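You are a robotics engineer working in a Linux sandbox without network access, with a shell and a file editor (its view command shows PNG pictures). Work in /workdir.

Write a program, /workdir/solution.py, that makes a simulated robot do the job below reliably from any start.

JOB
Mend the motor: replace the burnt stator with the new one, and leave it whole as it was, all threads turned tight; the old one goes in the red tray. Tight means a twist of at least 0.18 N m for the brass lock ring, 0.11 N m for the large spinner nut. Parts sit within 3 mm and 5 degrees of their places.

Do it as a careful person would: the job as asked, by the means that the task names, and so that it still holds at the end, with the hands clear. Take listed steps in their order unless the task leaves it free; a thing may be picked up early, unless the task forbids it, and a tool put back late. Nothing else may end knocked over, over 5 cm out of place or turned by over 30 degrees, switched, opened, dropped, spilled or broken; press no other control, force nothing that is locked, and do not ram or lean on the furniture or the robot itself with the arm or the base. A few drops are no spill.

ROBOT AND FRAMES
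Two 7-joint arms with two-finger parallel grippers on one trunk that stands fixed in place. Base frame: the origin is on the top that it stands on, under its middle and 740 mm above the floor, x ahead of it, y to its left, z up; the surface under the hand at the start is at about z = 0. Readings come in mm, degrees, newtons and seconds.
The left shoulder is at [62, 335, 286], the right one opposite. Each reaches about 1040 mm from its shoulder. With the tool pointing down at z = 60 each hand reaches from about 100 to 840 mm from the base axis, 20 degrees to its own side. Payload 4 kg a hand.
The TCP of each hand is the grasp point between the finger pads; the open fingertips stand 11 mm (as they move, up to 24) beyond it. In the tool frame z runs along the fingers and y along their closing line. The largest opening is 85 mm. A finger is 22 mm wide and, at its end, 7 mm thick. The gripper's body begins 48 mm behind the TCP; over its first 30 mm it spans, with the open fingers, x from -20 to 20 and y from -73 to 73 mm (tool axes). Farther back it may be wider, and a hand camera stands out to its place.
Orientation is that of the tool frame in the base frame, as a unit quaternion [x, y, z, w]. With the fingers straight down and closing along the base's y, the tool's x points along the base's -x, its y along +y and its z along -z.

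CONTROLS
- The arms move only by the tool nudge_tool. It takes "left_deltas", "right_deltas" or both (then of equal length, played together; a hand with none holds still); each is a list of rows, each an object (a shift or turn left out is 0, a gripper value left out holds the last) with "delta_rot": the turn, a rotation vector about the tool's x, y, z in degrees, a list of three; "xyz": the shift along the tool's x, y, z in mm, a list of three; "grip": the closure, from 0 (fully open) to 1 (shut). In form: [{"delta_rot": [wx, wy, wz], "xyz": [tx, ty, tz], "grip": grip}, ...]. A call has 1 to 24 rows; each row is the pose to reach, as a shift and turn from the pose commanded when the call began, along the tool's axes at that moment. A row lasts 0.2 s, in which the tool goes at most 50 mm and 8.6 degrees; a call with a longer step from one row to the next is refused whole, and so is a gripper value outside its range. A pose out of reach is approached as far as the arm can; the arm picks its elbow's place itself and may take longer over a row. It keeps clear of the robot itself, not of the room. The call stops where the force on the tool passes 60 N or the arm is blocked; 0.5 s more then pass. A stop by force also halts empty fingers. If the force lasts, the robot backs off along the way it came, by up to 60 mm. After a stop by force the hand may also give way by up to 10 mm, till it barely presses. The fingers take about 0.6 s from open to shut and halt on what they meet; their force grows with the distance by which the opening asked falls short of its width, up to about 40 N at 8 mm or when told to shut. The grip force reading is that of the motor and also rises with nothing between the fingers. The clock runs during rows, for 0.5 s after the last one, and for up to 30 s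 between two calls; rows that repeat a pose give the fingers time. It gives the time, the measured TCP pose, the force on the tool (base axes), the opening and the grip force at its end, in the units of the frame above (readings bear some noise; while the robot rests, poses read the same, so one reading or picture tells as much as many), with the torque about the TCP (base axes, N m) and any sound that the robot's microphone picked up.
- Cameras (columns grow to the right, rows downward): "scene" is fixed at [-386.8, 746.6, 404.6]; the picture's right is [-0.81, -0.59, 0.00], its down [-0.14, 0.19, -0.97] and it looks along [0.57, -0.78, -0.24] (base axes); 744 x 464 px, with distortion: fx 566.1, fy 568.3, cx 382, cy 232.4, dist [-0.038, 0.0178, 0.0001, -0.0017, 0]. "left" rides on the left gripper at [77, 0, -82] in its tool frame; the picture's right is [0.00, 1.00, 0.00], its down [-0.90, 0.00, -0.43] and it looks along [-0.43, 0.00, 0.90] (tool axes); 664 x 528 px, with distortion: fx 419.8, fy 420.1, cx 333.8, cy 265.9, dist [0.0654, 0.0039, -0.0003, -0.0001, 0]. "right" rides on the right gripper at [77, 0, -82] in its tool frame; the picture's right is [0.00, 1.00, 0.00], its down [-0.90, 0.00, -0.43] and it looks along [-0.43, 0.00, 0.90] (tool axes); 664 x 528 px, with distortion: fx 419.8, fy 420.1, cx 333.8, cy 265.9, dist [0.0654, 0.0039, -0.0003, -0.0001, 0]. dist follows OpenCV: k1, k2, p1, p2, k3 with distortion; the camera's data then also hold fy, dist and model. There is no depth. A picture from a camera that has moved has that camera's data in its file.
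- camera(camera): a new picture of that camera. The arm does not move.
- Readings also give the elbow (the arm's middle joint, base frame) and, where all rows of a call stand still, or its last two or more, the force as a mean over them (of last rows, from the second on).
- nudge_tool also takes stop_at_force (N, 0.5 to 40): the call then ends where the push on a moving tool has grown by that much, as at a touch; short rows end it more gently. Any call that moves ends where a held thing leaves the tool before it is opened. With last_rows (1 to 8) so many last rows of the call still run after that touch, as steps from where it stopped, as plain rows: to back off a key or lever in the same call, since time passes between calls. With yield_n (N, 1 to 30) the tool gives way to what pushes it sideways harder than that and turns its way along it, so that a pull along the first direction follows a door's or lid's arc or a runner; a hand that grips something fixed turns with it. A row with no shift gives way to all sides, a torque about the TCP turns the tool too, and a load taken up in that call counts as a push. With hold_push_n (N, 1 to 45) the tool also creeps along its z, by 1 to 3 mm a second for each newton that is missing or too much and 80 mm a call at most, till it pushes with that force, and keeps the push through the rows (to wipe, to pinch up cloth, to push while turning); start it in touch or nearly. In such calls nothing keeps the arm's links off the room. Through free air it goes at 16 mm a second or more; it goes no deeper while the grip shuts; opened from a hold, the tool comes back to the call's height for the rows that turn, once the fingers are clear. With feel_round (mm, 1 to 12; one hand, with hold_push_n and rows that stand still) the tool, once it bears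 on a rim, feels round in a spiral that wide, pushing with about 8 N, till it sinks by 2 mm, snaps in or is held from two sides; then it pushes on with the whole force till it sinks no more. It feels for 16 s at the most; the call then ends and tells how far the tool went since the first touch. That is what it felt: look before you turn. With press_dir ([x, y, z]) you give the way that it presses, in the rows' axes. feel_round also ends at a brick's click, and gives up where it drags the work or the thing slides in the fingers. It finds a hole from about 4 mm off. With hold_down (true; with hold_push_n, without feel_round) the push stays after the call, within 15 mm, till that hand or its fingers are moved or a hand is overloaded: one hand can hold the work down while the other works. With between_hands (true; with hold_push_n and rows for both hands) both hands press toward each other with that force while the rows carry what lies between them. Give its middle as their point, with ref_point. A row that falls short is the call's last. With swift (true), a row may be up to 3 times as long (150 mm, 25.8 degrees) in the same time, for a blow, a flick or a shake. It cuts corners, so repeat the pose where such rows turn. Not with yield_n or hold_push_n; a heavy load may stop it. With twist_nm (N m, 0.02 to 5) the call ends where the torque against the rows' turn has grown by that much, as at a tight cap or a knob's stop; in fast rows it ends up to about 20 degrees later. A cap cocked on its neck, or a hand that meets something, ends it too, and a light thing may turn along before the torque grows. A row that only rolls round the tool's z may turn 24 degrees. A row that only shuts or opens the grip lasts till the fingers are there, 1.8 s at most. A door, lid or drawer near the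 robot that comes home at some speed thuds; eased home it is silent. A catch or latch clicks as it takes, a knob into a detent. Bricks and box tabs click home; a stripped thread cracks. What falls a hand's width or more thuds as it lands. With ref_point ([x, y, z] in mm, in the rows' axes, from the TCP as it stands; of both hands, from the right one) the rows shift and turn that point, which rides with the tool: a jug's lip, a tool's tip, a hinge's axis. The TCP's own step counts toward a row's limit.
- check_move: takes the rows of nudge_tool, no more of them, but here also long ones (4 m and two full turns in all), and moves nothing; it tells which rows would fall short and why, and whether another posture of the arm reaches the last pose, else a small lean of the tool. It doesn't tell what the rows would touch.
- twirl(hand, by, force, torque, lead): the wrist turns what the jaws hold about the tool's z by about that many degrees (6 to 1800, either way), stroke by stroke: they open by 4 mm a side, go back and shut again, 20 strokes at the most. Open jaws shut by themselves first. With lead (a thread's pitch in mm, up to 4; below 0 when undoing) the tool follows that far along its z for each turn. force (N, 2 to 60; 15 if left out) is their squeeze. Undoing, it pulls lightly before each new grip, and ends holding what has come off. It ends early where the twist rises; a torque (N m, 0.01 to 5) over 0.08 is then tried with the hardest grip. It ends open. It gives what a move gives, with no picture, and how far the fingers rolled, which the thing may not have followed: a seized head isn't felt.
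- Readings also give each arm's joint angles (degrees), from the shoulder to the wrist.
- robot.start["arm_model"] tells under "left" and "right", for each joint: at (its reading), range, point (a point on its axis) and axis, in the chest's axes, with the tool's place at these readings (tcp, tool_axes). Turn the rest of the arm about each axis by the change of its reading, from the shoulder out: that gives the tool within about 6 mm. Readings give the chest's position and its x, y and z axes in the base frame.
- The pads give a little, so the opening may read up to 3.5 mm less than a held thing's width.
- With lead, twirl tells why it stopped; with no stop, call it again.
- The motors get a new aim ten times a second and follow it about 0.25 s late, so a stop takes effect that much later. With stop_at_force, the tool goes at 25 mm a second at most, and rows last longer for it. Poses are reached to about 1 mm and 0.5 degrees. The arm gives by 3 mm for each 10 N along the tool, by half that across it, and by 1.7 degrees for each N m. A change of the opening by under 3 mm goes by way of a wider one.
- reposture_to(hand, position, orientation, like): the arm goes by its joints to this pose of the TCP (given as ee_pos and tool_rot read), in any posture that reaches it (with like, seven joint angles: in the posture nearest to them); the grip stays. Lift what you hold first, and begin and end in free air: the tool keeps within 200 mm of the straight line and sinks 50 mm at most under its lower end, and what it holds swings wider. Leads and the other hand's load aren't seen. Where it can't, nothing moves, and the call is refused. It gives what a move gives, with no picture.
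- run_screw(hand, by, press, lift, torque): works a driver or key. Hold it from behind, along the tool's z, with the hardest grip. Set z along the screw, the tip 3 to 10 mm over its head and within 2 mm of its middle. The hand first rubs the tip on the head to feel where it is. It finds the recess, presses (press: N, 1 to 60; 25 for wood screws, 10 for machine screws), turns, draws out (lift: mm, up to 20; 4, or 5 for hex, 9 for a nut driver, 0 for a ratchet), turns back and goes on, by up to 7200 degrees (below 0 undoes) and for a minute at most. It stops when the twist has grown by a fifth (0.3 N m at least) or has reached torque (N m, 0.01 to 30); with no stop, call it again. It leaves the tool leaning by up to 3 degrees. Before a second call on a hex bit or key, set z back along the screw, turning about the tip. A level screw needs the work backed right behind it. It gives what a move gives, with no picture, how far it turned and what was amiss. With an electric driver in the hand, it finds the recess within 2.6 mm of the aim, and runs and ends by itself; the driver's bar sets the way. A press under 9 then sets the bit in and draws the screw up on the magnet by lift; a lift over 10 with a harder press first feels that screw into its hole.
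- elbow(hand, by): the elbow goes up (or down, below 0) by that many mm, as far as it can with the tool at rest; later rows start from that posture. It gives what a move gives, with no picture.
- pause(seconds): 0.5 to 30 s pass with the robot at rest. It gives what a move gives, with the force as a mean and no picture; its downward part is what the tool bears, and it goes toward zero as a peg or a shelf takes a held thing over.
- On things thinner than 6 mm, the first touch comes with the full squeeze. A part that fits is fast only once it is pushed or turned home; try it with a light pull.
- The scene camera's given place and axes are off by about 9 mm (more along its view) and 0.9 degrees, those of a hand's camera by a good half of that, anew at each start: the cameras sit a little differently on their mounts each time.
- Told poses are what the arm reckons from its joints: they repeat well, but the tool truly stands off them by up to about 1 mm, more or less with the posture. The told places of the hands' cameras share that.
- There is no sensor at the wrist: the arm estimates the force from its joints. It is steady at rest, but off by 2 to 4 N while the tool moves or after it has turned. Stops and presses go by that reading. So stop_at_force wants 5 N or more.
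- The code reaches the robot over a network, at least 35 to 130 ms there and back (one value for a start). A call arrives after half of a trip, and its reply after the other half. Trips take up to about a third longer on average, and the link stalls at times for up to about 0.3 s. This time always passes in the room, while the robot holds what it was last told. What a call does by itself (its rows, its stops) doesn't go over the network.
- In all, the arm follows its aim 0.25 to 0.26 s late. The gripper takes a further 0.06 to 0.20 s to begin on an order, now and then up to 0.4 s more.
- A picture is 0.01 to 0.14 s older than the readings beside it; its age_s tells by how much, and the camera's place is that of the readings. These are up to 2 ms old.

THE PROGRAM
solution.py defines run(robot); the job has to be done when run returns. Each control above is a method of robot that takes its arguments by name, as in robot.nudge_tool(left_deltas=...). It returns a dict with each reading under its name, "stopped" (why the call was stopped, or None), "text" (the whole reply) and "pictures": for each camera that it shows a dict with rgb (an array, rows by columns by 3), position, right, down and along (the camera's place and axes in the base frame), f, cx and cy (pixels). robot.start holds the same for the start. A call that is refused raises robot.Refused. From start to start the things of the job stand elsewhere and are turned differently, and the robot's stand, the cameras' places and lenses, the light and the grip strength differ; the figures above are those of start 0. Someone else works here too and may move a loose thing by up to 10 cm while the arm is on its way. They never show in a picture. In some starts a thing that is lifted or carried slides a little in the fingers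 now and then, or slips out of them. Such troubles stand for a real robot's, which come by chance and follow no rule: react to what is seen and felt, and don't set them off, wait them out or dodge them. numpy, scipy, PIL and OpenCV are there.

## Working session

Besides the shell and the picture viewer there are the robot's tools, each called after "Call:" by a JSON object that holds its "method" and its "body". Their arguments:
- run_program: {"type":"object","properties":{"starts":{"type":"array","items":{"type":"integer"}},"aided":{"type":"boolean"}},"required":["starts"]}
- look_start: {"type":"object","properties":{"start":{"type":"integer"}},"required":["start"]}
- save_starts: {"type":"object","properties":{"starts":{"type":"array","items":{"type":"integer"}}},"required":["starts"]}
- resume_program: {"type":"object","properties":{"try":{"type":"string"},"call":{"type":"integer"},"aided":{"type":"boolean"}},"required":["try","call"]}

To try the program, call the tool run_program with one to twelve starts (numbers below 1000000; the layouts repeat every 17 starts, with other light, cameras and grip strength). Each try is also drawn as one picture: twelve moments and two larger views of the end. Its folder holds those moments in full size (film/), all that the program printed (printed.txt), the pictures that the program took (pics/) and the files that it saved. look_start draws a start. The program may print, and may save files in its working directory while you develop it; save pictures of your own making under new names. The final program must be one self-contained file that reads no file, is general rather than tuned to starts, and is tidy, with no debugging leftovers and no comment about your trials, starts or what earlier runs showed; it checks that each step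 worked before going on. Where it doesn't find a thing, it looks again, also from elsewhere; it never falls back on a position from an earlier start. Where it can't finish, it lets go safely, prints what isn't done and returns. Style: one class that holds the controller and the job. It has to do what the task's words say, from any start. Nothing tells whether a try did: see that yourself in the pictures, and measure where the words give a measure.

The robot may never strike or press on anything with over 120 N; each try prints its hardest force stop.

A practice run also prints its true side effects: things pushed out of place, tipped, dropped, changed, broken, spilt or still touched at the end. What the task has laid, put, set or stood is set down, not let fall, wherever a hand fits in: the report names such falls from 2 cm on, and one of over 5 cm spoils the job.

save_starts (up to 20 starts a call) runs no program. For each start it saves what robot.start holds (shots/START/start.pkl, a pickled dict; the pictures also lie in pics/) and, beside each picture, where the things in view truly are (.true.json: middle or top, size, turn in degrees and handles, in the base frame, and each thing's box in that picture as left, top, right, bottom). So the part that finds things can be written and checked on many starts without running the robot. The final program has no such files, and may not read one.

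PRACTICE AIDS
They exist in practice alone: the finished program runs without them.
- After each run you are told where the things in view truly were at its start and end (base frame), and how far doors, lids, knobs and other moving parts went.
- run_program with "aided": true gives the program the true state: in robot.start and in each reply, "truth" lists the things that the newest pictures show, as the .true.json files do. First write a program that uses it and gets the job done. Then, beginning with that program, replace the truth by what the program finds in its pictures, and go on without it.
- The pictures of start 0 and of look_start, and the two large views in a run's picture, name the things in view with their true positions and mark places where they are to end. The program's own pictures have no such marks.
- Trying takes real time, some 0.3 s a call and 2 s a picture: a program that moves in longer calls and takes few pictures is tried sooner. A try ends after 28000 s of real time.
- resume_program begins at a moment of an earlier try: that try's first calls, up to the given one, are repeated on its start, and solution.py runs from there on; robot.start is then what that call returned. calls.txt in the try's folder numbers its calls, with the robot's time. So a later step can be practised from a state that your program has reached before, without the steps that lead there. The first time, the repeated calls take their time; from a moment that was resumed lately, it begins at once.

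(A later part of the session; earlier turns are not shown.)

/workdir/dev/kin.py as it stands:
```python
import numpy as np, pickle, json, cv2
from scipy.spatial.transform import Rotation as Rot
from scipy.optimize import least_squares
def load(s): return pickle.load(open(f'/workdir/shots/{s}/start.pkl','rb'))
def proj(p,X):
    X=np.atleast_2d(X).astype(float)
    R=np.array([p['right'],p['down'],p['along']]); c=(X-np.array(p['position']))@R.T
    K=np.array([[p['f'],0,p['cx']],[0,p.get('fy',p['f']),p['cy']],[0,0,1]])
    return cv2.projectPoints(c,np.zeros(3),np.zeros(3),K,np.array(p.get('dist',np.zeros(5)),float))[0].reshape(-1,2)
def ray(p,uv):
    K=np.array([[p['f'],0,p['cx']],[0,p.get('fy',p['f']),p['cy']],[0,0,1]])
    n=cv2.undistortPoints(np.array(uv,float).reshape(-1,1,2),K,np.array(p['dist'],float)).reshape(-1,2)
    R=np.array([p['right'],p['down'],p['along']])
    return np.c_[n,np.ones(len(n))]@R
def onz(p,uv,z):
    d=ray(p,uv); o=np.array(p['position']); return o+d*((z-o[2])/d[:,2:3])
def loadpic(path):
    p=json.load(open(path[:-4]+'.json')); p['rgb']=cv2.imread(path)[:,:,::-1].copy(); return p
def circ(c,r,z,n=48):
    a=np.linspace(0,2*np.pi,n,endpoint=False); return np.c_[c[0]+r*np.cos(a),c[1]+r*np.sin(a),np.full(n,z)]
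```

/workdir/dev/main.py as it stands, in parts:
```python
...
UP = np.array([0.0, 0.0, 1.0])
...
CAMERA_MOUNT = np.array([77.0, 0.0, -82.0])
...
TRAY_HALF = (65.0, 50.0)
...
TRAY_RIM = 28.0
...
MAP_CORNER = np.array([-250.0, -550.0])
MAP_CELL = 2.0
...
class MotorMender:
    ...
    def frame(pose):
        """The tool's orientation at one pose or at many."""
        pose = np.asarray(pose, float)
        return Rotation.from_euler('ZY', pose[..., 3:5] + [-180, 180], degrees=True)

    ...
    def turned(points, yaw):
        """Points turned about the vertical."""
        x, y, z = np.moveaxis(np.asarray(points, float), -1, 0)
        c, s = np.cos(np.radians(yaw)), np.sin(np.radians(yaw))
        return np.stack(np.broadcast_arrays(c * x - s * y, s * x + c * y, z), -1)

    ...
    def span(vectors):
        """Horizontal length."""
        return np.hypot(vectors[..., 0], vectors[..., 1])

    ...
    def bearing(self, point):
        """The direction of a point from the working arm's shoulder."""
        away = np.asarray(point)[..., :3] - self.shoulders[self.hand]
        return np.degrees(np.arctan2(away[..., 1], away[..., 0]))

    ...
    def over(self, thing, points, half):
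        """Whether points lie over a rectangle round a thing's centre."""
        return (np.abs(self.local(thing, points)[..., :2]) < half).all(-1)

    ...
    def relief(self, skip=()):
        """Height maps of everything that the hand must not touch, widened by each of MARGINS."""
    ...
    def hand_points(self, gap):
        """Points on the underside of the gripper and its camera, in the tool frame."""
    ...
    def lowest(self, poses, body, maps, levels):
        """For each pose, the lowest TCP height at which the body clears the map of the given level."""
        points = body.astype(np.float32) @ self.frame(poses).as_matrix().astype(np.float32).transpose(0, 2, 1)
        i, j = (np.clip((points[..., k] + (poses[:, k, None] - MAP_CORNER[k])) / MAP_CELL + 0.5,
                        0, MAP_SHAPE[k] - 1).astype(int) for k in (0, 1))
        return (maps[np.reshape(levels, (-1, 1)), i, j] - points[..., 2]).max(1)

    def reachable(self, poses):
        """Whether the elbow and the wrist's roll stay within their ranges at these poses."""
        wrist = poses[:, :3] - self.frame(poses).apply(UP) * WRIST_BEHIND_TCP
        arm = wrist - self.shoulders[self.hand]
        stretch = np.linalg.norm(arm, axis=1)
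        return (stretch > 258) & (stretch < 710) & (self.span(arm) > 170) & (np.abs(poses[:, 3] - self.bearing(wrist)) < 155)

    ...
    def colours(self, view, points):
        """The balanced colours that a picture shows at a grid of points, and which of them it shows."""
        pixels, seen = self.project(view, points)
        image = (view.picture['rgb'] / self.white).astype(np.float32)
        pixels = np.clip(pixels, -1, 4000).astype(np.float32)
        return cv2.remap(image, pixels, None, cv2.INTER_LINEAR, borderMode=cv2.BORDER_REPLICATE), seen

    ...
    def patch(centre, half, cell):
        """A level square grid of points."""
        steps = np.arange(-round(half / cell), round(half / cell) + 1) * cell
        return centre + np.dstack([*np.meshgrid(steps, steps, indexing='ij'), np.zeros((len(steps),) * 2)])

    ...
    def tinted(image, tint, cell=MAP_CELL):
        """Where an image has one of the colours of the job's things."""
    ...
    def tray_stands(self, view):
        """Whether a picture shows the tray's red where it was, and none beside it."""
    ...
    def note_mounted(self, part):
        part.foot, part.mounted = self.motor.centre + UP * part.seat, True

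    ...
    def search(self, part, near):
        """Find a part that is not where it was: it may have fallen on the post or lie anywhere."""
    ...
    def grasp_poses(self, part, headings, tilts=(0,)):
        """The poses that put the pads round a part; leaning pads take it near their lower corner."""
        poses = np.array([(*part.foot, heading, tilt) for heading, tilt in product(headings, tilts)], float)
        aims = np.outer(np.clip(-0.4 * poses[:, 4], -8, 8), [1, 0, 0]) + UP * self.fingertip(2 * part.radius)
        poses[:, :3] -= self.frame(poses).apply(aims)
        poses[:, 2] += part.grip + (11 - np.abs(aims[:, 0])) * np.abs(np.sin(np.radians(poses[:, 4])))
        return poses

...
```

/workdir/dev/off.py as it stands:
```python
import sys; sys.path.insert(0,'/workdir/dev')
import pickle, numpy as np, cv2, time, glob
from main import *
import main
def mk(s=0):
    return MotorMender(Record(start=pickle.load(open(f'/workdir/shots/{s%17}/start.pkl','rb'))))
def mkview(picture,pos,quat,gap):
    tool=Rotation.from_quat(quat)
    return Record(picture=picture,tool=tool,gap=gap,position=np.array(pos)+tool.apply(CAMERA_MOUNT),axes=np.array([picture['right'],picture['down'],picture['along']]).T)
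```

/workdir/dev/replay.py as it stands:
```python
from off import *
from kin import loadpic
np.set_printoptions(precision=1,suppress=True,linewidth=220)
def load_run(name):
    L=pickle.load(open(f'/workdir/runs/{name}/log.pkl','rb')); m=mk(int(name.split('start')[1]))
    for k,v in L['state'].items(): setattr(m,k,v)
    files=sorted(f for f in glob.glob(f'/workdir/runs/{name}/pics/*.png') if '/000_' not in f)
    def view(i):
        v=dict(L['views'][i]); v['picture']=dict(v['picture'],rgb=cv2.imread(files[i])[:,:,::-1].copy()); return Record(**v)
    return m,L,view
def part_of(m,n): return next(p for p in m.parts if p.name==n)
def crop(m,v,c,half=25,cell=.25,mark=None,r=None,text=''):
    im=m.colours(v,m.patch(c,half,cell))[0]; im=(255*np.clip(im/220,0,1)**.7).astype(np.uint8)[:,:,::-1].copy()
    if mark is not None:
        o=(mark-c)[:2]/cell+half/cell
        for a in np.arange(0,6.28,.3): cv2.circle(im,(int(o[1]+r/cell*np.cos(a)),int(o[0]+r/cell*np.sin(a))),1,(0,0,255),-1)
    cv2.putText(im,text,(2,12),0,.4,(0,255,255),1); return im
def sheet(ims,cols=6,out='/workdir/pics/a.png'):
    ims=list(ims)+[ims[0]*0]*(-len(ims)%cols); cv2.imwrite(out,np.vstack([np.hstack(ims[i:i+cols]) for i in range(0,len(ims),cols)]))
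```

Call:
{"method": "run_program", "body": {"starts": [21,22,30,26,28,31,33,35,40,47,50,64], "aided": true}}

```text
start 21: the program ran to its end; ended at 474 s after 267 calls; force stops 0; side effects: none; picture: runs/024_start21/film.png
truly, at the start (base frame, mm): new stator middle [36.0, -190.0, 9.0], turned -73.0 degrees; long propeller middle [160.0, 0.0, 86.0], turned -75.0 degrees; blue washer middle [160.0, 0.0, 93.0], turned -90.0 degrees; rotor bell middle [160.0, 0.0, 71.0], turned -90.0 degrees; large spinner nut middle [160.0, 0.0, 108.0], turned -90.0 degrees; scrap top [405.0, 252.0, 4.0], turned 139.0 degrees; leaflet middle [443.0, -114.0, 133.0], turned -84.0 degrees; red tray middle [405.0, 252.0, 14.0], turned 139.0 degrees; purple stock bin middle [500.0, 580.0, 35.0], turned -86.0 degrees
truly, at the end (base frame, mm): new stator middle [160.0, 0.0, 48.0], turned -123.0 degrees; white spacer collar middle [160.0, 0.0, 60.0], turned 12.0 degrees; long propeller middle [160.0, 0.0, 86.0], turned -76.0 degrees; blue washer middle [160.0, 0.0, 93.0], turned -91.0 degrees; brass lock ring middle [160.0, 0.0, 67.0], turned -51.0 degrees; rotor bell middle [160.0, 0.0, 71.0], turned -91.0 degrees; large spinner nut middle [160.0, 0.0, 108.0], turned -91.0 degrees; burnt stator middle [405.0, 253.0, 13.0], turned 31.0 degrees; leaflet middle [443.0, -114.0, 133.0], turned -84.0 degrees; red tray middle [405.0, 252.0, 14.0], turned 139.0 degrees
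The lock ring held 0.23 N m.
The spinner nut held 0.15 N m.
The motor is mended.
calls 267 pics 37 cpu 29

start 22: the program ran to its end; ended at 460 s after 255 calls; force stops 0; side effects: none; picture: runs/024_start22/film.png
truly, at the start (base frame, mm): new stator middle [214.0, -268.0, 9.0], turned 24.0 degrees; long propeller middle [160.0, -100.0, 86.0], turned -75.0 degrees; blue washer middle [160.0, -100.0, 93.0], turned -90.0 degrees; rotor bell middle [160.0, -100.0, 71.0], turned -90.0 degrees; large spinner nut middle [160.0, -100.0, 108.0], turned -90.0 degrees; scrap top [417.0, 265.0, 4.0], turned 134.0 degrees; leaflet middle [408.0, -210.0, 133.0], turned -98.0 degrees; red tray middle [417.0, 265.0, 14.0], turned 134.0 degrees
truly, at the end (base frame, mm): new stator middle [160.0, -100.0, 48.0], turned 26.0 degrees; white spacer collar middle [160.0, -100.0, 60.0], turned 168.0 degrees; long propeller middle [160.0, -100.0, 86.0], turned -75.0 degrees; blue washer middle [160.0, -100.0, 93.0], turned -90.0 degrees; brass lock ring middle [160.0, -100.0, 67.0], turned -40.0 degrees; rotor bell middle [160.0, -100.0, 71.0], turned -90.0 degrees; large spinner nut middle [160.0, -100.0, 108.0], turned -90.0 degrees; burnt stator middle [417.0, 267.0, 13.0], turned -120.0 degrees; scrap top [417.0, 265.0, 4.0], turned 134.0 degrees; leaflet middle [408.0, -210.0, 133.0], turned -98.0 degrees
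The lock ring held 0.40 N m.
The spinner nut held 0.15 N m.
The motor is mended.
calls 255 pics 35 cpu 26

start 30: the program ran to its end; ended at 542 s after 276 calls; force stops 0; side effects: none; picture: runs/024_start30/film.png
truly, at the start (base frame, mm): new stator middle [28.0, -232.0, 9.0], turned -111.0 degrees; long propeller middle [60.0, -100.0, 86.0], turned -75.0 degrees; rotor bell middle [60.0, -100.0, 71.0], turned -90.0 degrees; large spinner nut middle [60.0, -100.0, 108.0], turned -90.0 degrees; scrap top [294.0, 279.0, 4.0], turned 143.0 degrees; leaflet middle [263.0, -121.0, 133.0], turned -94.0 degrees
truly, at the end (base frame, mm): new stator middle [60.0, -100.0, 48.0], turned 15.0 degrees; white spacer collar middle [59.0, -100.0, 60.0], turned 96.0 degrees; long propeller middle [60.0, -100.0, 86.0], turned -77.0 degrees; blue washer middle [60.0, -100.0, 93.0], turned -92.0 degrees; brass lock ring middle [60.0, -100.0, 67.0], turned -52.0 degrees; rotor bell middle [60.0, -100.0, 71.0], turned -92.0 degrees; large spinner nut middle [60.0, -100.0, 108.0], turned -91.0 degrees; burnt stator middle [296.0, 280.0, 13.0], turned 30.0 degrees; scrap top [294.0, 279.0, 4.0], turned 143.0 degrees; leaflet middle [263.0, -121.0, 133.0], turned -94.0 degrees
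The lock ring held 0.33 N m.
The spinner nut held 0.15 N m.
The motor is mended.
calls 276 pics 36 cpu 28

start 26: the program ran to its end; ended at 511 s after 294 calls; force stops 0; side effects: none; picture: runs/024_start26/film.png
truly, at the start (base frame, mm): new stator middle [-6.0, -244.0, 9.0], turned -9.0 degrees; long propeller middle [110.0, 50.0, 86.0], turned -75.0 degrees; blue washer middle [110.0, 50.0, 93.0], turned -90.0 degrees; rotor bell middle [110.0, 50.0, 71.0], turned -90.0 degrees; large spinner nut middle [110.0, 50.0, 108.0], turned -90.0 degrees; scrap top [382.0, 353.0, 4.0], turned 131.0 degrees; leaflet middle [355.0, 14.0, 133.0], turned -96.0 degrees; red tray middle [382.0, 353.0, 14.0], turned 131.0 degrees; purple stock bin middle [450.0, 630.0, 35.0], turned -86.0 degrees
truly, at the end (base frame, mm): new stator middle [110.0, 50.0, 48.0], turned -158.0 degrees; white spacer collar middle [111.0, 51.0, 60.0], turned -179.0 degrees; long propeller middle [111.0, 50.0, 86.0], turned -77.0 degrees; blue washer middle [110.0, 50.0, 93.0], turned -92.0 degrees; brass lock ring middle [110.0, 50.0, 67.0], turned 155.0 degrees; rotor bell middle [110.0, 50.0, 71.0], turned -92.0 degrees; large spinner nut middle [110.0, 50.0, 108.0], turned -91.0 degrees; burnt stator middle [382.0, 353.0, 13.0], turned -60.0 degrees; scrap top [382.0, 353.0, 4.0], turned 131.0 degrees; leaflet middle [355.0, 14.0, 133.0], turned -96.0 degrees
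The lock ring held 0.33 N m.
The spinner nut held 0.15 N m.
The motor is mended.
calls 294 pics 32 cpu 24

start 28: the program ran to its end; ended at 511 s after 291 calls; force stops 0; side effects: none; picture: runs/024_start28/film.png
truly, at the start (base frame, mm): long propeller middle [110.0, 50.0, 86.0], turned -75.0 degrees; blue washer middle [110.0, 50.0, 93.0], turned -90.0 degrees; rotor bell middle [110.0, 50.0, 71.0], turned -90.0 degrees; large spinner nut middle [110.0, 50.0, 108.0], turned -90.0 degrees; scrap top [471.0, 409.0, 4.0], turned 153.0 degrees; leaflet middle [349.0, 66.0, 133.0], turned -73.0 degrees; purple stock bin middle [450.0, 630.0, 35.0], turned -86.0 degrees; red tray middle [471.0, 409.0, 14.0], turned 153.0 degrees
truly, at the end (base frame, mm): new stator middle [110.0, 50.0, 48.0], turned -5.0 degrees; white spacer collar middle [110.0, 51.0, 60.0], turned -177.0 degrees; long propeller middle [110.0, 50.0, 86.0], turned -76.0 degrees; blue washer middle [110.0, 50.0, 93.0], turned -91.0 degrees; brass lock ring middle [110.0, 50.0, 67.0], turned 154.0 degrees; rotor bell middle [110.0, 50.0, 71.0], turned -91.0 degrees; large spinner nut middle [110.0, 50.0, 108.0], turned -90.0 degrees; burnt stator middle [471.0, 408.0, 13.0], turned -89.0 degrees; scrap top [471.0, 409.0, 4.0], turned 153.0 degrees; leaflet middle [349.0, 66.0, 133.0], turned -73.0 degrees
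The lock ring held 0.34 N m.
The spinner nut held 0.15 N m.
The motor is mended.
calls 291 pics 32 cpu 26

start 31: the program ran to its end; ended at 497 s after 260 calls; force stops 0; side effects: none; picture: runs/024_start31/film.png
truly, at the start (base frame, mm): new stator middle [7.0, -202.0, 9.0], turned -58.0 degrees; long propeller middle [160.0, -200.0, 86.0], turned -75.0 degrees; blue washer middle [160.0, -200.0, 93.0], turned -90.0 degrees; rotor bell middle [160.0, -200.0, 71.0], turned -90.0 degrees; large spinner nut middle [160.0, -200.0, 108.0], turned -90.0 degrees; scrap top [409.0, 228.0, 4.0], turned 148.0 degrees; leaflet middle [435.0, -173.0, 133.0], turned -87.0 degrees; orange wire reel middle [530.0, -760.0, 25.0], turned -90.0 degrees
truly, at the end (base frame, mm): new stator middle [160.0, -200.0, 48.0], turned -2.0 degrees; white spacer collar middle [159.0, -200.0, 60.0], turned -180.0 degrees; long propeller middle [160.0, -200.0, 86.0], turned -76.0 degrees; blue washer middle [160.0, -200.0, 93.0], turned -91.0 degrees; brass lock ring middle [160.0, -200.0, 67.0], turned -72.0 degrees; rotor bell middle [160.0, -200.0, 71.0], turned -91.0 degrees; large spinner nut middle [160.0, -200.0, 108.0], turned -91.0 degrees; burnt stator middle [409.0, 228.0, 13.0], turned -121.0 degrees; scrap top [409.0, 228.0, 4.0], turned 148.0 degrees; leaflet middle [435.0, -173.0, 133.0], turned -87.0 degrees
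The lock ring held 0.24 N m.
The spinner nut held 0.15 N m.
The motor is mended.
calls 260 pics 38 cpu 31

start 33: the program ran to its end; ended at 519 s after 293 calls; force stops 0; side effects: none; picture: runs/024_start33/film.png
truly, at the start (base frame, mm): new stator middle [84.0, -185.0, 9.0], turned -66.0 degrees; long propeller middle [110.0, 50.0, 86.0], turned -75.0 degrees; blue washer middle [110.0, 50.0, 93.0], turned -90.0 degrees; rotor bell middle [110.0, 50.0, 71.0], turned -90.0 degrees; large spinner nut middle [110.0, 50.0, 108.0], turned -90.0 degrees; scrap top [330.0, 383.0, 4.0], turned -175.0 degrees; leaflet middle [291.0, 64.0, 133.0], turned -85.0 degrees; red tray middle [330.0, 383.0, 14.0], turned -175.0 degrees
truly, at the end (base frame, mm): new stator middle [110.0, 50.0, 48.0], turned -122.0 degrees; white spacer collar middle [110.0, 51.0, 60.0], turned -99.0 degrees; long propeller middle [110.0, 50.0, 86.0], turned -77.0 degrees; blue washer middle [110.0, 50.0, 93.0], turned -91.0 degrees; brass lock ring middle [110.0, 50.0, 67.0], turned 111.0 degrees; rotor bell middle [110.0, 50.0, 71.0], turned -92.0 degrees; large spinner nut middle [110.0, 50.0, 108.0], turned -91.0 degrees; leaflet middle [291.0, 64.0, 133.0], turned -85.0 degrees
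The lock ring held 0.39 N m.
The spinner nut held 0.15 N m.
The motor is mended.
calls 293 pics 32 cpu 26

start 35: the program ran to its end; ended at 288 s after 155 calls; force stops 0; side effects: none; picture: runs/024_start35/film.png
truly, at the start (base frame, mm): new stator middle [-1.0, -220.0, 9.0], turned 156.0 degrees; long propeller middle [160.0, -100.0, 86.0], turned -75.0 degrees; blue washer middle [160.0, -100.0, 93.0], turned -90.0 degrees; rotor bell middle [160.0, -100.0, 71.0], turned -90.0 degrees; large spinner nut middle [160.0, -100.0, 108.0], turned -90.0 degrees; leaflet middle [327.0, -166.0, 133.0], turned -90.0 degrees; red tray middle [388.0, 253.0, 14.0], turned 149.0 degrees; orange wire reel middle [530.0, -660.0, 25.0], turned -90.0 degrees
truly, at the end (base frame, mm): new stator middle [160.0, -100.0, 48.0], turned -101.0 degrees; white spacer collar middle [269.0, 68.0, 3.0], turned -89.0 degrees; long propeller middle [54.0, -150.0, 49.0], turned -16.0 degrees; brass lock ring middle [165.0, 26.0, 5.0], turned 88.0 degrees; rotor bell middle [54.0, -150.0, 34.0], turned -30.0 degrees; large spinner nut middle [54.0, -150.0, 71.0], turned -30.0 degrees; burnt stator middle [388.0, 253.0, 13.0], turned -121.0 degrees; leaflet middle [327.0, -166.0, 133.0], turned -90.0 degrees; red tray middle [388.0, 253.0, 14.0], turned 149.0 degrees
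Stopped: there is no room to grip the collar. Not done: fit the collar, fit the lock ring, tighten the lock ring, fit the rotor, tighten the spinner nut.
calls 155 pics 26 cpu 23

start 40: the program ran to its end; ended at 487 s after 296 calls; force stops 0; side effects: none; picture: runs/024_start40/film.png
truly, at the start (base frame, mm): new stator middle [85.0, -239.0, 9.0], turned -104.0 degrees; long propeller middle [110.0, -50.0, 86.0], turned -75.0 degrees; rotor bell middle [110.0, -50.0, 71.0], turned -90.0 degrees; large spinner nut middle [110.0, -50.0, 108.0], turned -90.0 degrees; scrap top [331.0, 305.0, 4.0], turned 139.0 degrees; leaflet middle [403.0, -47.0, 133.0], turned -73.0 degrees; red tray middle [331.0, 305.0, 14.0], turned 139.0 degrees
truly, at the end (base frame, mm): new stator middle [110.0, -50.0, 48.0], turned -136.0 degrees; white spacer collar middle [110.0, -50.0, 60.0], turned -83.0 degrees; long propeller middle [110.0, -50.0, 86.0], turned -77.0 degrees; blue washer middle [110.0, -50.0, 93.0], turned -92.0 degrees; brass lock ring middle [110.0, -50.0, 67.0], turned -80.0 degrees; rotor bell middle [110.0, -50.0, 71.0], turned -92.0 degrees; large spinner nut middle [110.0, -50.0, 108.0], turned -91.0 degrees; burnt stator middle [331.0, 305.0, 13.0], turned -119.0 degrees; scrap top [331.0, 305.0, 4.0], turned 139.0 degrees; leaflet middle [403.0, -47.0, 133.0], turned -73.0 degrees
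The lock ring held 0.37 N m.
The spinner nut held 0.15 N m.
The motor is mended.
calls 296 pics 35 cpu 28

start 47: the program ran to its end; ended at 480 s after 246 calls; force stops 0; side effects: none; picture: runs/024_start47/film.png
truly, at the start (base frame, mm): new stator middle [28.0, -232.0, 9.0], turned -111.0 degrees; long propeller middle [60.0, -100.0, 86.0], turned -75.0 degrees; blue washer middle [60.0, -100.0, 93.0], turned -90.0 degrees; rotor bell middle [60.0, -100.0, 71.0], turned -90.0 degrees; large spinner nut middle [60.0, -100.0, 108.0], turned -90.0 degrees; scrap top [294.0, 279.0, 4.0], turned 143.0 degrees; leaflet middle [263.0, -121.0, 133.0], turned -94.0 degrees
truly, at the end (base frame, mm): new stator middle [60.0, -101.0, 48.0], turned 32.0 degrees; white spacer collar middle [60.0, -100.0, 60.0], turned 58.0 degrees; long propeller middle [60.0, -100.0, 86.0], turned -77.0 degrees; blue washer middle [60.0, -100.0, 93.0], turned -92.0 degrees; brass lock ring middle [60.0, -100.0, 67.0], turned -46.0 degrees; rotor bell middle [60.0, -100.0, 71.0], turned -92.0 degrees; large spinner nut middle [60.0, -100.0, 108.0], turned -91.0 degrees; burnt stator middle [294.0, 278.0, 13.0], turned 54.0 degrees; scrap top [294.0, 279.0, 4.0], turned 143.0 degrees; leaflet middle [263.0, -121.0, 133.0], turned -94.0 degrees
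The lock ring held 0.39 N m.
The spinner nut held 0.15 N m.
The motor is mended.
calls 246 pics 34 cpu 26

start 50: the program ran to its end; ended at 537 s after 293 calls; force stops 0; side effects: none; picture: runs/024_start50/film.png
truly, at the start (base frame, mm): new stator middle [84.0, -185.0, 9.0], turned -66.0 degrees; long propeller middle [110.0, 50.0, 86.0], turned -75.0 degrees; blue washer middle [110.0, 50.0, 93.0], turned -90.0 degrees; rotor bell middle [110.0, 50.0, 71.0], turned -90.0 degrees; large spinner nut middle [110.0, 50.0, 108.0], turned -90.0 degrees; scrap top [330.0, 383.0, 4.0], turned -175.0 degrees; leaflet middle [291.0, 64.0, 133.0], turned -85.0 degrees; purple stock bin middle [450.0, 630.0, 35.0], turned -86.0 degrees; red tray middle [330.0, 383.0, 14.0], turned -175.0 degrees
truly, at the end (base frame, mm): new stator middle [110.0, 50.0, 48.0], turned -123.0 degrees; white spacer collar middle [110.0, 50.0, 60.0], turned -97.0 degrees; long propeller middle [110.0, 50.0, 86.0], turned -76.0 degrees; blue washer middle [110.0, 50.0, 93.0], turned -91.0 degrees; brass lock ring middle [110.0, 50.0, 67.0], turned 112.0 degrees; rotor bell middle [110.0, 50.0, 71.0], turned -91.0 degrees; large spinner nut middle [110.0, 50.0, 108.0], turned -91.0 degrees; burnt stator middle [331.0, 383.0, 13.0], turned 90.0 degrees; scrap top [330.0, 383.0, 4.0], turned -175.0 degrees; leaflet middle [291.0, 64.0, 133.0], turned -85.0 degrees
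The lock ring held 0.41 N m.
The spinner nut held 0.15 N m.
The motor is mended.
calls 293 pics 32 cpu 25

start 64: the program ran to its end; ended at 473 s after 244 calls; force stops 0; side effects: none; picture: runs/024_start64/film.png
truly, at the start (base frame, mm): new stator middle [28.0, -232.0, 9.0], turned -111.0 degrees; long propeller middle [60.0, -100.0, 86.0], turned -75.0 degrees; blue washer middle [60.0, -100.0, 93.0], turned -90.0 degrees; rotor bell middle [60.0, -100.0, 71.0], turned -90.0 degrees; large spinner nut middle [60.0, -100.0, 108.0], turned -90.0 degrees; scrap top [294.0, 279.0, 4.0], turned 143.0 degrees; leaflet middle [263.0, -121.0, 133.0], turned -94.0 degrees
truly, at the end (base frame, mm): new stator middle [60.0, -100.0, 48.0], turned 22.0 degrees; white spacer collar middle [60.0, -100.0, 60.0], turned 86.0 degrees; long propeller middle [60.0, -100.0, 86.0], turned -76.0 degrees; blue washer middle [60.0, -100.0, 93.0], turned -91.0 degrees; brass lock ring middle [60.0, -100.0, 67.0], turned -51.0 degrees; rotor bell middle [60.0, -100.0, 71.0], turned -91.0 degrees; large spinner nut middle [60.0, -100.0, 108.0], turned -90.0 degrees; burnt stator middle [297.0, 280.0, 13.0], turned 30.0 degrees; scrap top [294.0, 279.0, 4.0], turned 143.0 degrees; leaflet middle [263.0, -121.0, 133.0], turned -94.0 degrees
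The lock ring held 0.38 N m.
The spinner nut held 0.15 N m.
The motor is mended.
calls 244 pics 32 cpu 25
```

```bash
cd /workdir/dev && export OMP_NUM_THREADS=1 && python3 odd.py 024 | cut -c1-150; tail -12 ../runs/024_start35/log.txt | cut -c1-150; cat > /tmp/a.py <<'E'
import sys,os; sys.path.insert(0,'/workdir/dev')
from replay import *
m,L,view=load_run('024_start35'); print(m.leaflet)
a=view(25).picture['rgb'][:,:,::-1]; b=cv2.imread('/workdir/runs/024_start35/pics/000_scene.png'); b=cv2.resize(b,(847,528))
cv2.imwrite('/workdir/pics/a.png',np.hstack([a,b]))
E
python3 /tmp/a.py
```

```text
024_start21 elbow 1 twists 0.01 0.49 0.23
      [burnt stator] < tray_stands False
      [burnt stator] > search_tray
      [collar] < pick_loose False
      collar pic 23 exp [230.5 -116.5 0.] d None true ([177.0, -149.0, 3.0], 0.0, 'tilt', 0, 'ya
      [collar] > search collar
024_start22 elbow 1 twists 0.13 0.18 0.40 0.52
      [new stator] < pick_loose False
      [new stator] > search new stator
      [new stator] call 122  stopped in row 1 (left hand): the held thing left the tool; the commanded pose is now the measured one
024_start26 elbow 1 twists 0.22 0.33 0.50
024_start28 elbow 2 twists 0.34 0.56
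024_start30 elbow 0 twists 0.07 0.13 0.22 0.33 0.50
      [rotor] < slid True
      [rotor] < put_on_post False
024_start31 elbow 2 twists 0.24 0.56
      [collar] call 92  stopped in row 13 (left hand): the held thing left the tool; the commanded pose is now the measured one
      [collar] < put_aside False
      [collar] > search collar
      [collar] call 151  stopped in row 9 (left hand): the held thing left the tool; the commanded pose is now the measured one
      [collar] < put_on_post False
      [collar] > search collar
      collar pic 25 exp [160.3 -199.7 57.] d None true ([85.0, -178.0, 3.0], 0.0, 'tilt', 0, 'yaw
024_start33 elbow 2 twists 0.39 0.49
024_start35 elbow 1 twists 
      [new stator] < slid True
      [new stator] < put_on_post False
      collar pic 24 exp [182.6 89.1 0.] d None true ([269.0, 68.0, 3.0], 0.0, 'tilt', 0, 'yaw'
      [collar] > search collar
024_start40 elbow 3 twists 0.11 0.37 0.61
      [new stator] call 145  stopped in row 10 (left hand): the held thing left the tool; the commanded pose is now the measured one
      [new stator] < put_on_post False
      [new stator] > search new stator
024_start47 elbow 2 twists 0.39 0.46
      [burnt stator] < tray_stands False
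      [burnt stator] > search_tray
024_start50 elbow 1 twists 0.08 0.41 0.48
024_start64 elbow 1 twists 0.18 0.38 0.43
> search collar 
151 nudge l 3  t 283.1 [182.3, 89.1, 149.9] az -62.9 F [-0.3, -0.7, -1.7] Tz -0.04 gap 38.9 gf 0.1 q [86, 10, 27, 131, -7, 40, 9]
152 nudge l 1  t 284.3 [182.2, 89.0, 150.1] az -63.0 F [0.6, 0.3, -1.1] Tz -0.07 gap 84.8 gf 0.0 q [87, 10, 27, 131, -6, 40, 8]
> best_pose   
< best_pose [182.6  89.1 200.  -63.1   0. ]
153 nudge l 3  t 285.6 [182.1, 89.1, 199.5] az -62.9 F [-0.2, -0.7, -0.3] Tz -0.25 gap 84.8 gf 0.2 q [88, 3, 26, 126, -2, 51, 2]
154 camera pic 25
   SPOT collar pic 25 exp [216.9  20.5   0. ] reach 251 d [52.1 48. ] true ([269.0, 68.0, 3.0], 0.0, 'tilt', 0, 'yaw', -89.0)
   SPOT collar pic 25 exp [269.1  68.5   0. ] reach 10 d [0.1 0.1] true ([269.0, 68.0, 3.0], 0.0, 'tilt', 0, 'yaw', -89.0)
> best_pose    
> withdraw
155 nudge l 4  t 287.7 [182.2, 89.3, 259.4] az -62.9 F [0.4, -0.8, -1.0] Tz -0.21 gap 84.8 gf 0.1 q [88, -3, 24, 118, 1, 64, -2]
namespace(centre=array([ 230.2, -163.8,    0. ]), yaw=np.float64(0.0))
```

View /workdir/pics/a.png

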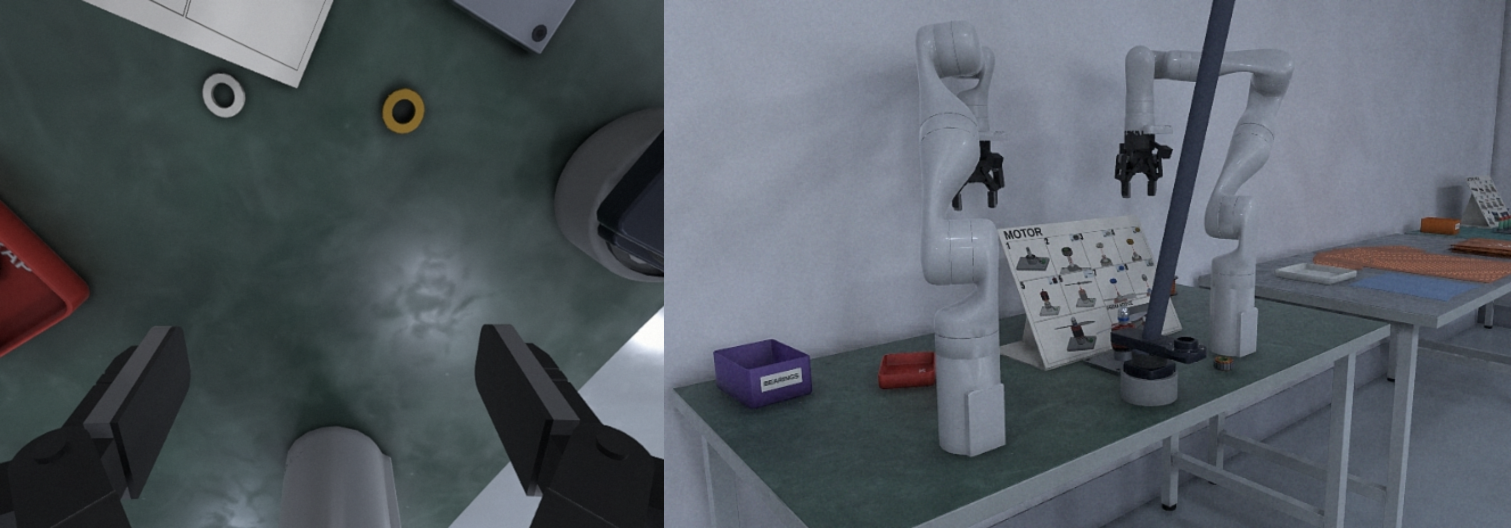

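```bash
cd /workdir/dev && export OMP_NUM_THREADS=1 && cat > /tmp/a.py <<'E'
import sys,os; sys.path.insert(0,'/workdir/dev')
from replay import *
m,L,view=load_run('024_start35'); m.collar.foot=np.array([269.2,68.6,0]); m.ring.foot=np.array([165,26,0.]); m.note_mounted(m.fresh)
maps=m.relief(['collar']); H=m.bearing(m.collar.foot)+np.arange(-180,181,10)
np.set_printoptions(precision=0,linewidth=250)
print('   ',' '.join('%4d'%h for h in H))
for t in range(-40,41,10):
    P=m.grasp_poses(m.collar,H,[t]); r=m.reachable(P); c=m.lowest(P,m.hand_points(33),maps,0)-P[:,2]
    print('%3d'%t,' '.join('%3d'%max(x,0)+(' ' if k else '*') for x,k in zip(c,r)))
S=pickle.load(open('/workdir/shots/0/start.pkl','rb')); print(S['arm_model']['left']['range'])
E
python3 /tmp/a.py; cat kin.py | head -70
```

```text
    -231 -221 -211 -201 -191 -181 -171 -161 -151 -141 -131 -121 -111 -101  -91  -81  -71  -61  -51  -41  -31  -21  -11   -1    8   18   28   38   48   58   68   78   88   98  108  118  128
-40  57*  61*  68*  75*  78*  85*  92   95   96   99  103   99  107  116  127  144  179  214  242  261  261  261  261  261  170  151  161  141  101   99   92   95*   0*  23*  40*  50*  57*
-30  60*  67*  74*  81*  85*  92   99  102   97   99  103   98  105  111  121  132  157  188  216  238  238  238  238  238  160  139  135  142  114  100   95  102    0*  40*  47*  53*  60*
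-20  67*  74*  81*  88*  95   98  105   99  102   99  103  101  103  111  118  121  128  160  187  208  217  217  217  217  136  109  111  118  102  106  101  105  109   47*  53*  60*  67*
-10  68*  74*  81*  85   88   99  106  106  102   98  103  103  106  109  112   84  105  136  160  178  195  197  197  197  115  103  106  109  112  106  102  106   53   33   50*  61*  68*
  0  64*  71*  78*  82   89   96  103  109  102  105  110  104  106  110   82   73   84  108  129  150  160  160  164  164  103  109  102  105  110  104  106  110   82   73   52*  47*  64*
 10  60*  60*  68*  75   82   89   96  103  106  109  112  106  102  106   53   33   55   79   97  111  121  121  117  124  106  106  102   98  103  103  106  109  112   84   88*  74*  60*
 20  95*  85*  94*  95*  91   90   98  109  111  118  102  106  101  105  109   47*  53*  60*  67*  75*  81*  88*  95   98  105   99  102   99  103  101  103  111  118  121* 102* 109*  95*
 30 135* 125* 135* 145* 150  145  128  139  135  142  114  100   95  102    0*  40*  47*  53*  60*  67*  74*  81*  85*  92   99  102   97   99  103   98  105  111  121  132* 142* 128* 135*
 40 160* 166* 173* 173* 173* 171  158  151  161  141  101   99   92   95*   0*  23*  40*  50*  57*  61*  68*  75*  78*  85*  92   95   96   99  103   99  107  116  127* 144* 155* 165* 160*
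[[-175.0, 175.0], [-126.0, 126.0], [-175.0, 175.0], [2.0, 145.0], [-175.0, 175.0], [-117.0, 117.0], [-175.0, 175.0]]
import numpy as np, pickle, json, cv2
from scipy.spatial.transform import Rotation as Rot
from scipy.optimize import least_squares
def load(s): return pickle.load(open(f'/workdir/shots/{s}/start.pkl','rb'))
def proj(p,X):
    X=np.atleast_2d(X).astype(float)
    R=np.array([p['right'],p['down'],p['along']]); c=(X-np.array(p['position']))@R.T
    K=np.array([[p['f'],0,p['cx']],[0,p.get('fy',p['f']),p['cy']],[0,0,1]])
    return cv2.projectPoints(c,np.zeros(3),np.zeros(3),K,np.array(p.get('dist',np.zeros(5)),float))[0].reshape(-1,2)
def ray(p,uv):
    K=np.array([[p['f'],0,p['cx']],[0,p.get('fy',p['f']),p['cy']],[0,0,1]])
    n=cv2.undistortPoints(np.array(uv,float).reshape(-1,1,2),K,np.array(p['dist'],float)).reshape(-1,2)
    R=np.array([p['right'],p['down'],p['along']])
    return np.c_[n,np.ones(len(n))]@R
def onz(p,uv,z):
    d=ray(p,uv); o=np.array(p['position']); return o+d*((z-o[2])/d[:,2:3])
def loadpic(path):
    p=json.load(open(path[:-4]+'.json')); p['rgb']=cv2.imread(path)[:,:,::-1].copy(); return p
def circ(c,r,z,n=48):
    a=np.linspace(0,2*np.pi,n,endpoint=False); return np.c_[c[0]+r*np.cos(a),c[1]+r*np.sin(a),np.full(n,z)]
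```

```bash
cd /workdir/dev && export OMP_NUM_THREADS=1 && cat >> /tmp/a.py <<'E'
print('=====')
for h,t in ((78,-30),(88,-20),(88,0)):
    P=m.grasp_poses(m.collar,[h],[t]); B=m.hand_points(33); W=m.frame(P[0]).apply(B)+P[0,:3]
    ij=((W[:,:2]-MAP_CORNER)/2+.5).astype(int); d=maps[0][ij[:,0],ij[:,1]]-W[:,2]; k=np.argsort(-d)[:3]; print(P,B[k],W[k],d[k])
E
python3 /tmp/a.py | sed -n '/=====/,$p'
```

```text
=====
[[270.  73.  27.  78. -30.]] [[-11.  24.  23.]
 [-11.  16.  23.]
 [ 11. -16.  23.]] [[290.  48.  13.]
 [282.  49.  13.]
 [254.  75.   2.]] [102.  85.  -2.]
[[269.  69.  27.  88. -20.]] [[-11.  24.  23.]
 [-11.  16.  23.]
 [ 11. -16.  23.]] [[293.  50.   9.]
 [285.  50.   9.]
 [253.  72.   2.]] [109.  96.  -2.]
[[269.  69.  25.  88.   0.]] [[-16.  64. -58.]
 [-20.  24. -15.]
 [-30.  42. -62.]] [[333.  50.  83.]
 [293.  48.  40.]
 [310.  37.  87.]] [101.  79.  63.]
```

```bash
cd /workdir/dev && export OMP_NUM_THREADS=1 && cat > /tmp/a.py <<'E'
import sys,os,re; sys.path.insert(0,'/workdir/dev')
from replay import *
ims=[]
def stats(m,view,at):
    points = m.patch(m.tray.centre + UP * (TRAY_RIM - 2), 130, MAP_CELL)
    image, seen = m.colours(view, points)
    red = m.tinted(image, 'red')
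    seen &= m.span(points - at) > 40
    inside = seen & m.over(m.tray, points, np.subtract(TRAY_HALF, 6))
    outside = seen & ~m.over(m.tray, points, np.add(TRAY_HALF, 10))
    return (red & inside).sum()/inside.sum(), (red & outside).sum()/inside.sum(), image, red, inside
for d in sorted(glob.glob('/workdir/runs/02[124]_*')):
    n=os.path.basename(d); m,L,view=load_run(n)
    k=re.search(r'camera pic (\d+)\n> tray_stands.*\n< tray_stands (\w+)',open(d+'/log.txt').read())
    if not k: continue
    v=view(int(k[1])); at=v.position-v.tool.apply(CAMERA_MOUNT)
    a,b,im,red,ins=stats(m,v,at); c=m.tray.centre.copy(); sh=[]
    for t in range(0,360,45):
        m.tray.centre=c+m.turned([25,0,0],t); sh.append(stats(m,v,at)[:2])
    sh=np.array(sh); print(n,k[2],'%.2f %.3f'%(a,b),'shifted 25: best in-4*out %.2f'%(sh[:,0]-4*sh[:,1]).max())
    if a<.85 or b>.04:
        im=np.clip(im*1.4,0,255).astype(np.uint8)[:,:,::-1].copy(); im2=im.copy(); im2[ins&~red]=(255,0,0); ims+=[cv2.resize(x,None,fx=2,fy=2) for x in (im,im2)]
sheet(ims[:12],6)
E
python3 /tmp/a.py
```

```text
021_start1 True 0.83 0.000 shifted 25: best in-4*out 0.48
021_start11 True 0.81 0.000 shifted 25: best in-4*out 0.45
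021_start13 False 0.73 0.000 shifted 25: best in-4*out 0.62
021_start14 True 0.85 0.000 shifted 25: best in-4*out 0.52
021_start16 True 0.88 0.000 shifted 25: best in-4*out 0.44
021_start9 True 0.81 0.000 shifted 25: best in-4*out 0.40
022_start17 True 0.86 0.000 shifted 25: best in-4*out 0.40
022_start19 True 0.85 0.000 shifted 25: best in-4*out 0.46
022_start20 True 0.87 0.000 shifted 25: best in-4*out 0.50
022_start21 True 0.86 0.000 shifted 25: best in-4*out 0.57
022_start22 True 0.78 0.000 shifted 25: best in-4*out 0.47
022_start23 True 0.87 0.000 shifted 25: best in-4*out 0.26
022_start24 True 0.86 0.000 shifted 25: best in-4*out 0.59
022_start25 True 0.84 0.000 shifted 25: best in-4*out 0.41
022_start27 True 0.88 0.000 shifted 25: best in-4*out 0.49
022_start29 True 0.87 0.000 shifted 25: best in-4*out 0.46
022_start32 True 0.84 0.000 shifted 25: best in-4*out 0.29
024_start21 False 0.77 0.000 shifted 25: best in-4*out 0.46
024_start22 True 0.78 0.000 shifted 25: best in-4*out 0.50
024_start26 True 0.89 0.000 shifted 25: best in-4*out 0.50
024_start28 True 0.86 0.000 shifted 25: best in-4*out 0.41
024_start30 True 0.77 0.000 shifted 25: best in-4*out 0.48
024_start31 True 0.84 0.000 shifted 25: best in-4*out 0.56
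024_start33 True 0.81 0.000 shifted 25: best in-4*out 0.42
024_start35 True 0.86 0.000 shifted 25: best in-4*out 0.43
024_start40 True 0.83 0.000 shifted 25: best in-4*out 0.34
024_start47 False 0.72 0.000 shifted 25: best in-4*out 0.55
024_start50 True 0.83 0.000 shifted 25: best in-4*out 0.42
024_start64 True 0.79 0.000 shifted 25: best in-4*out 0.53
```

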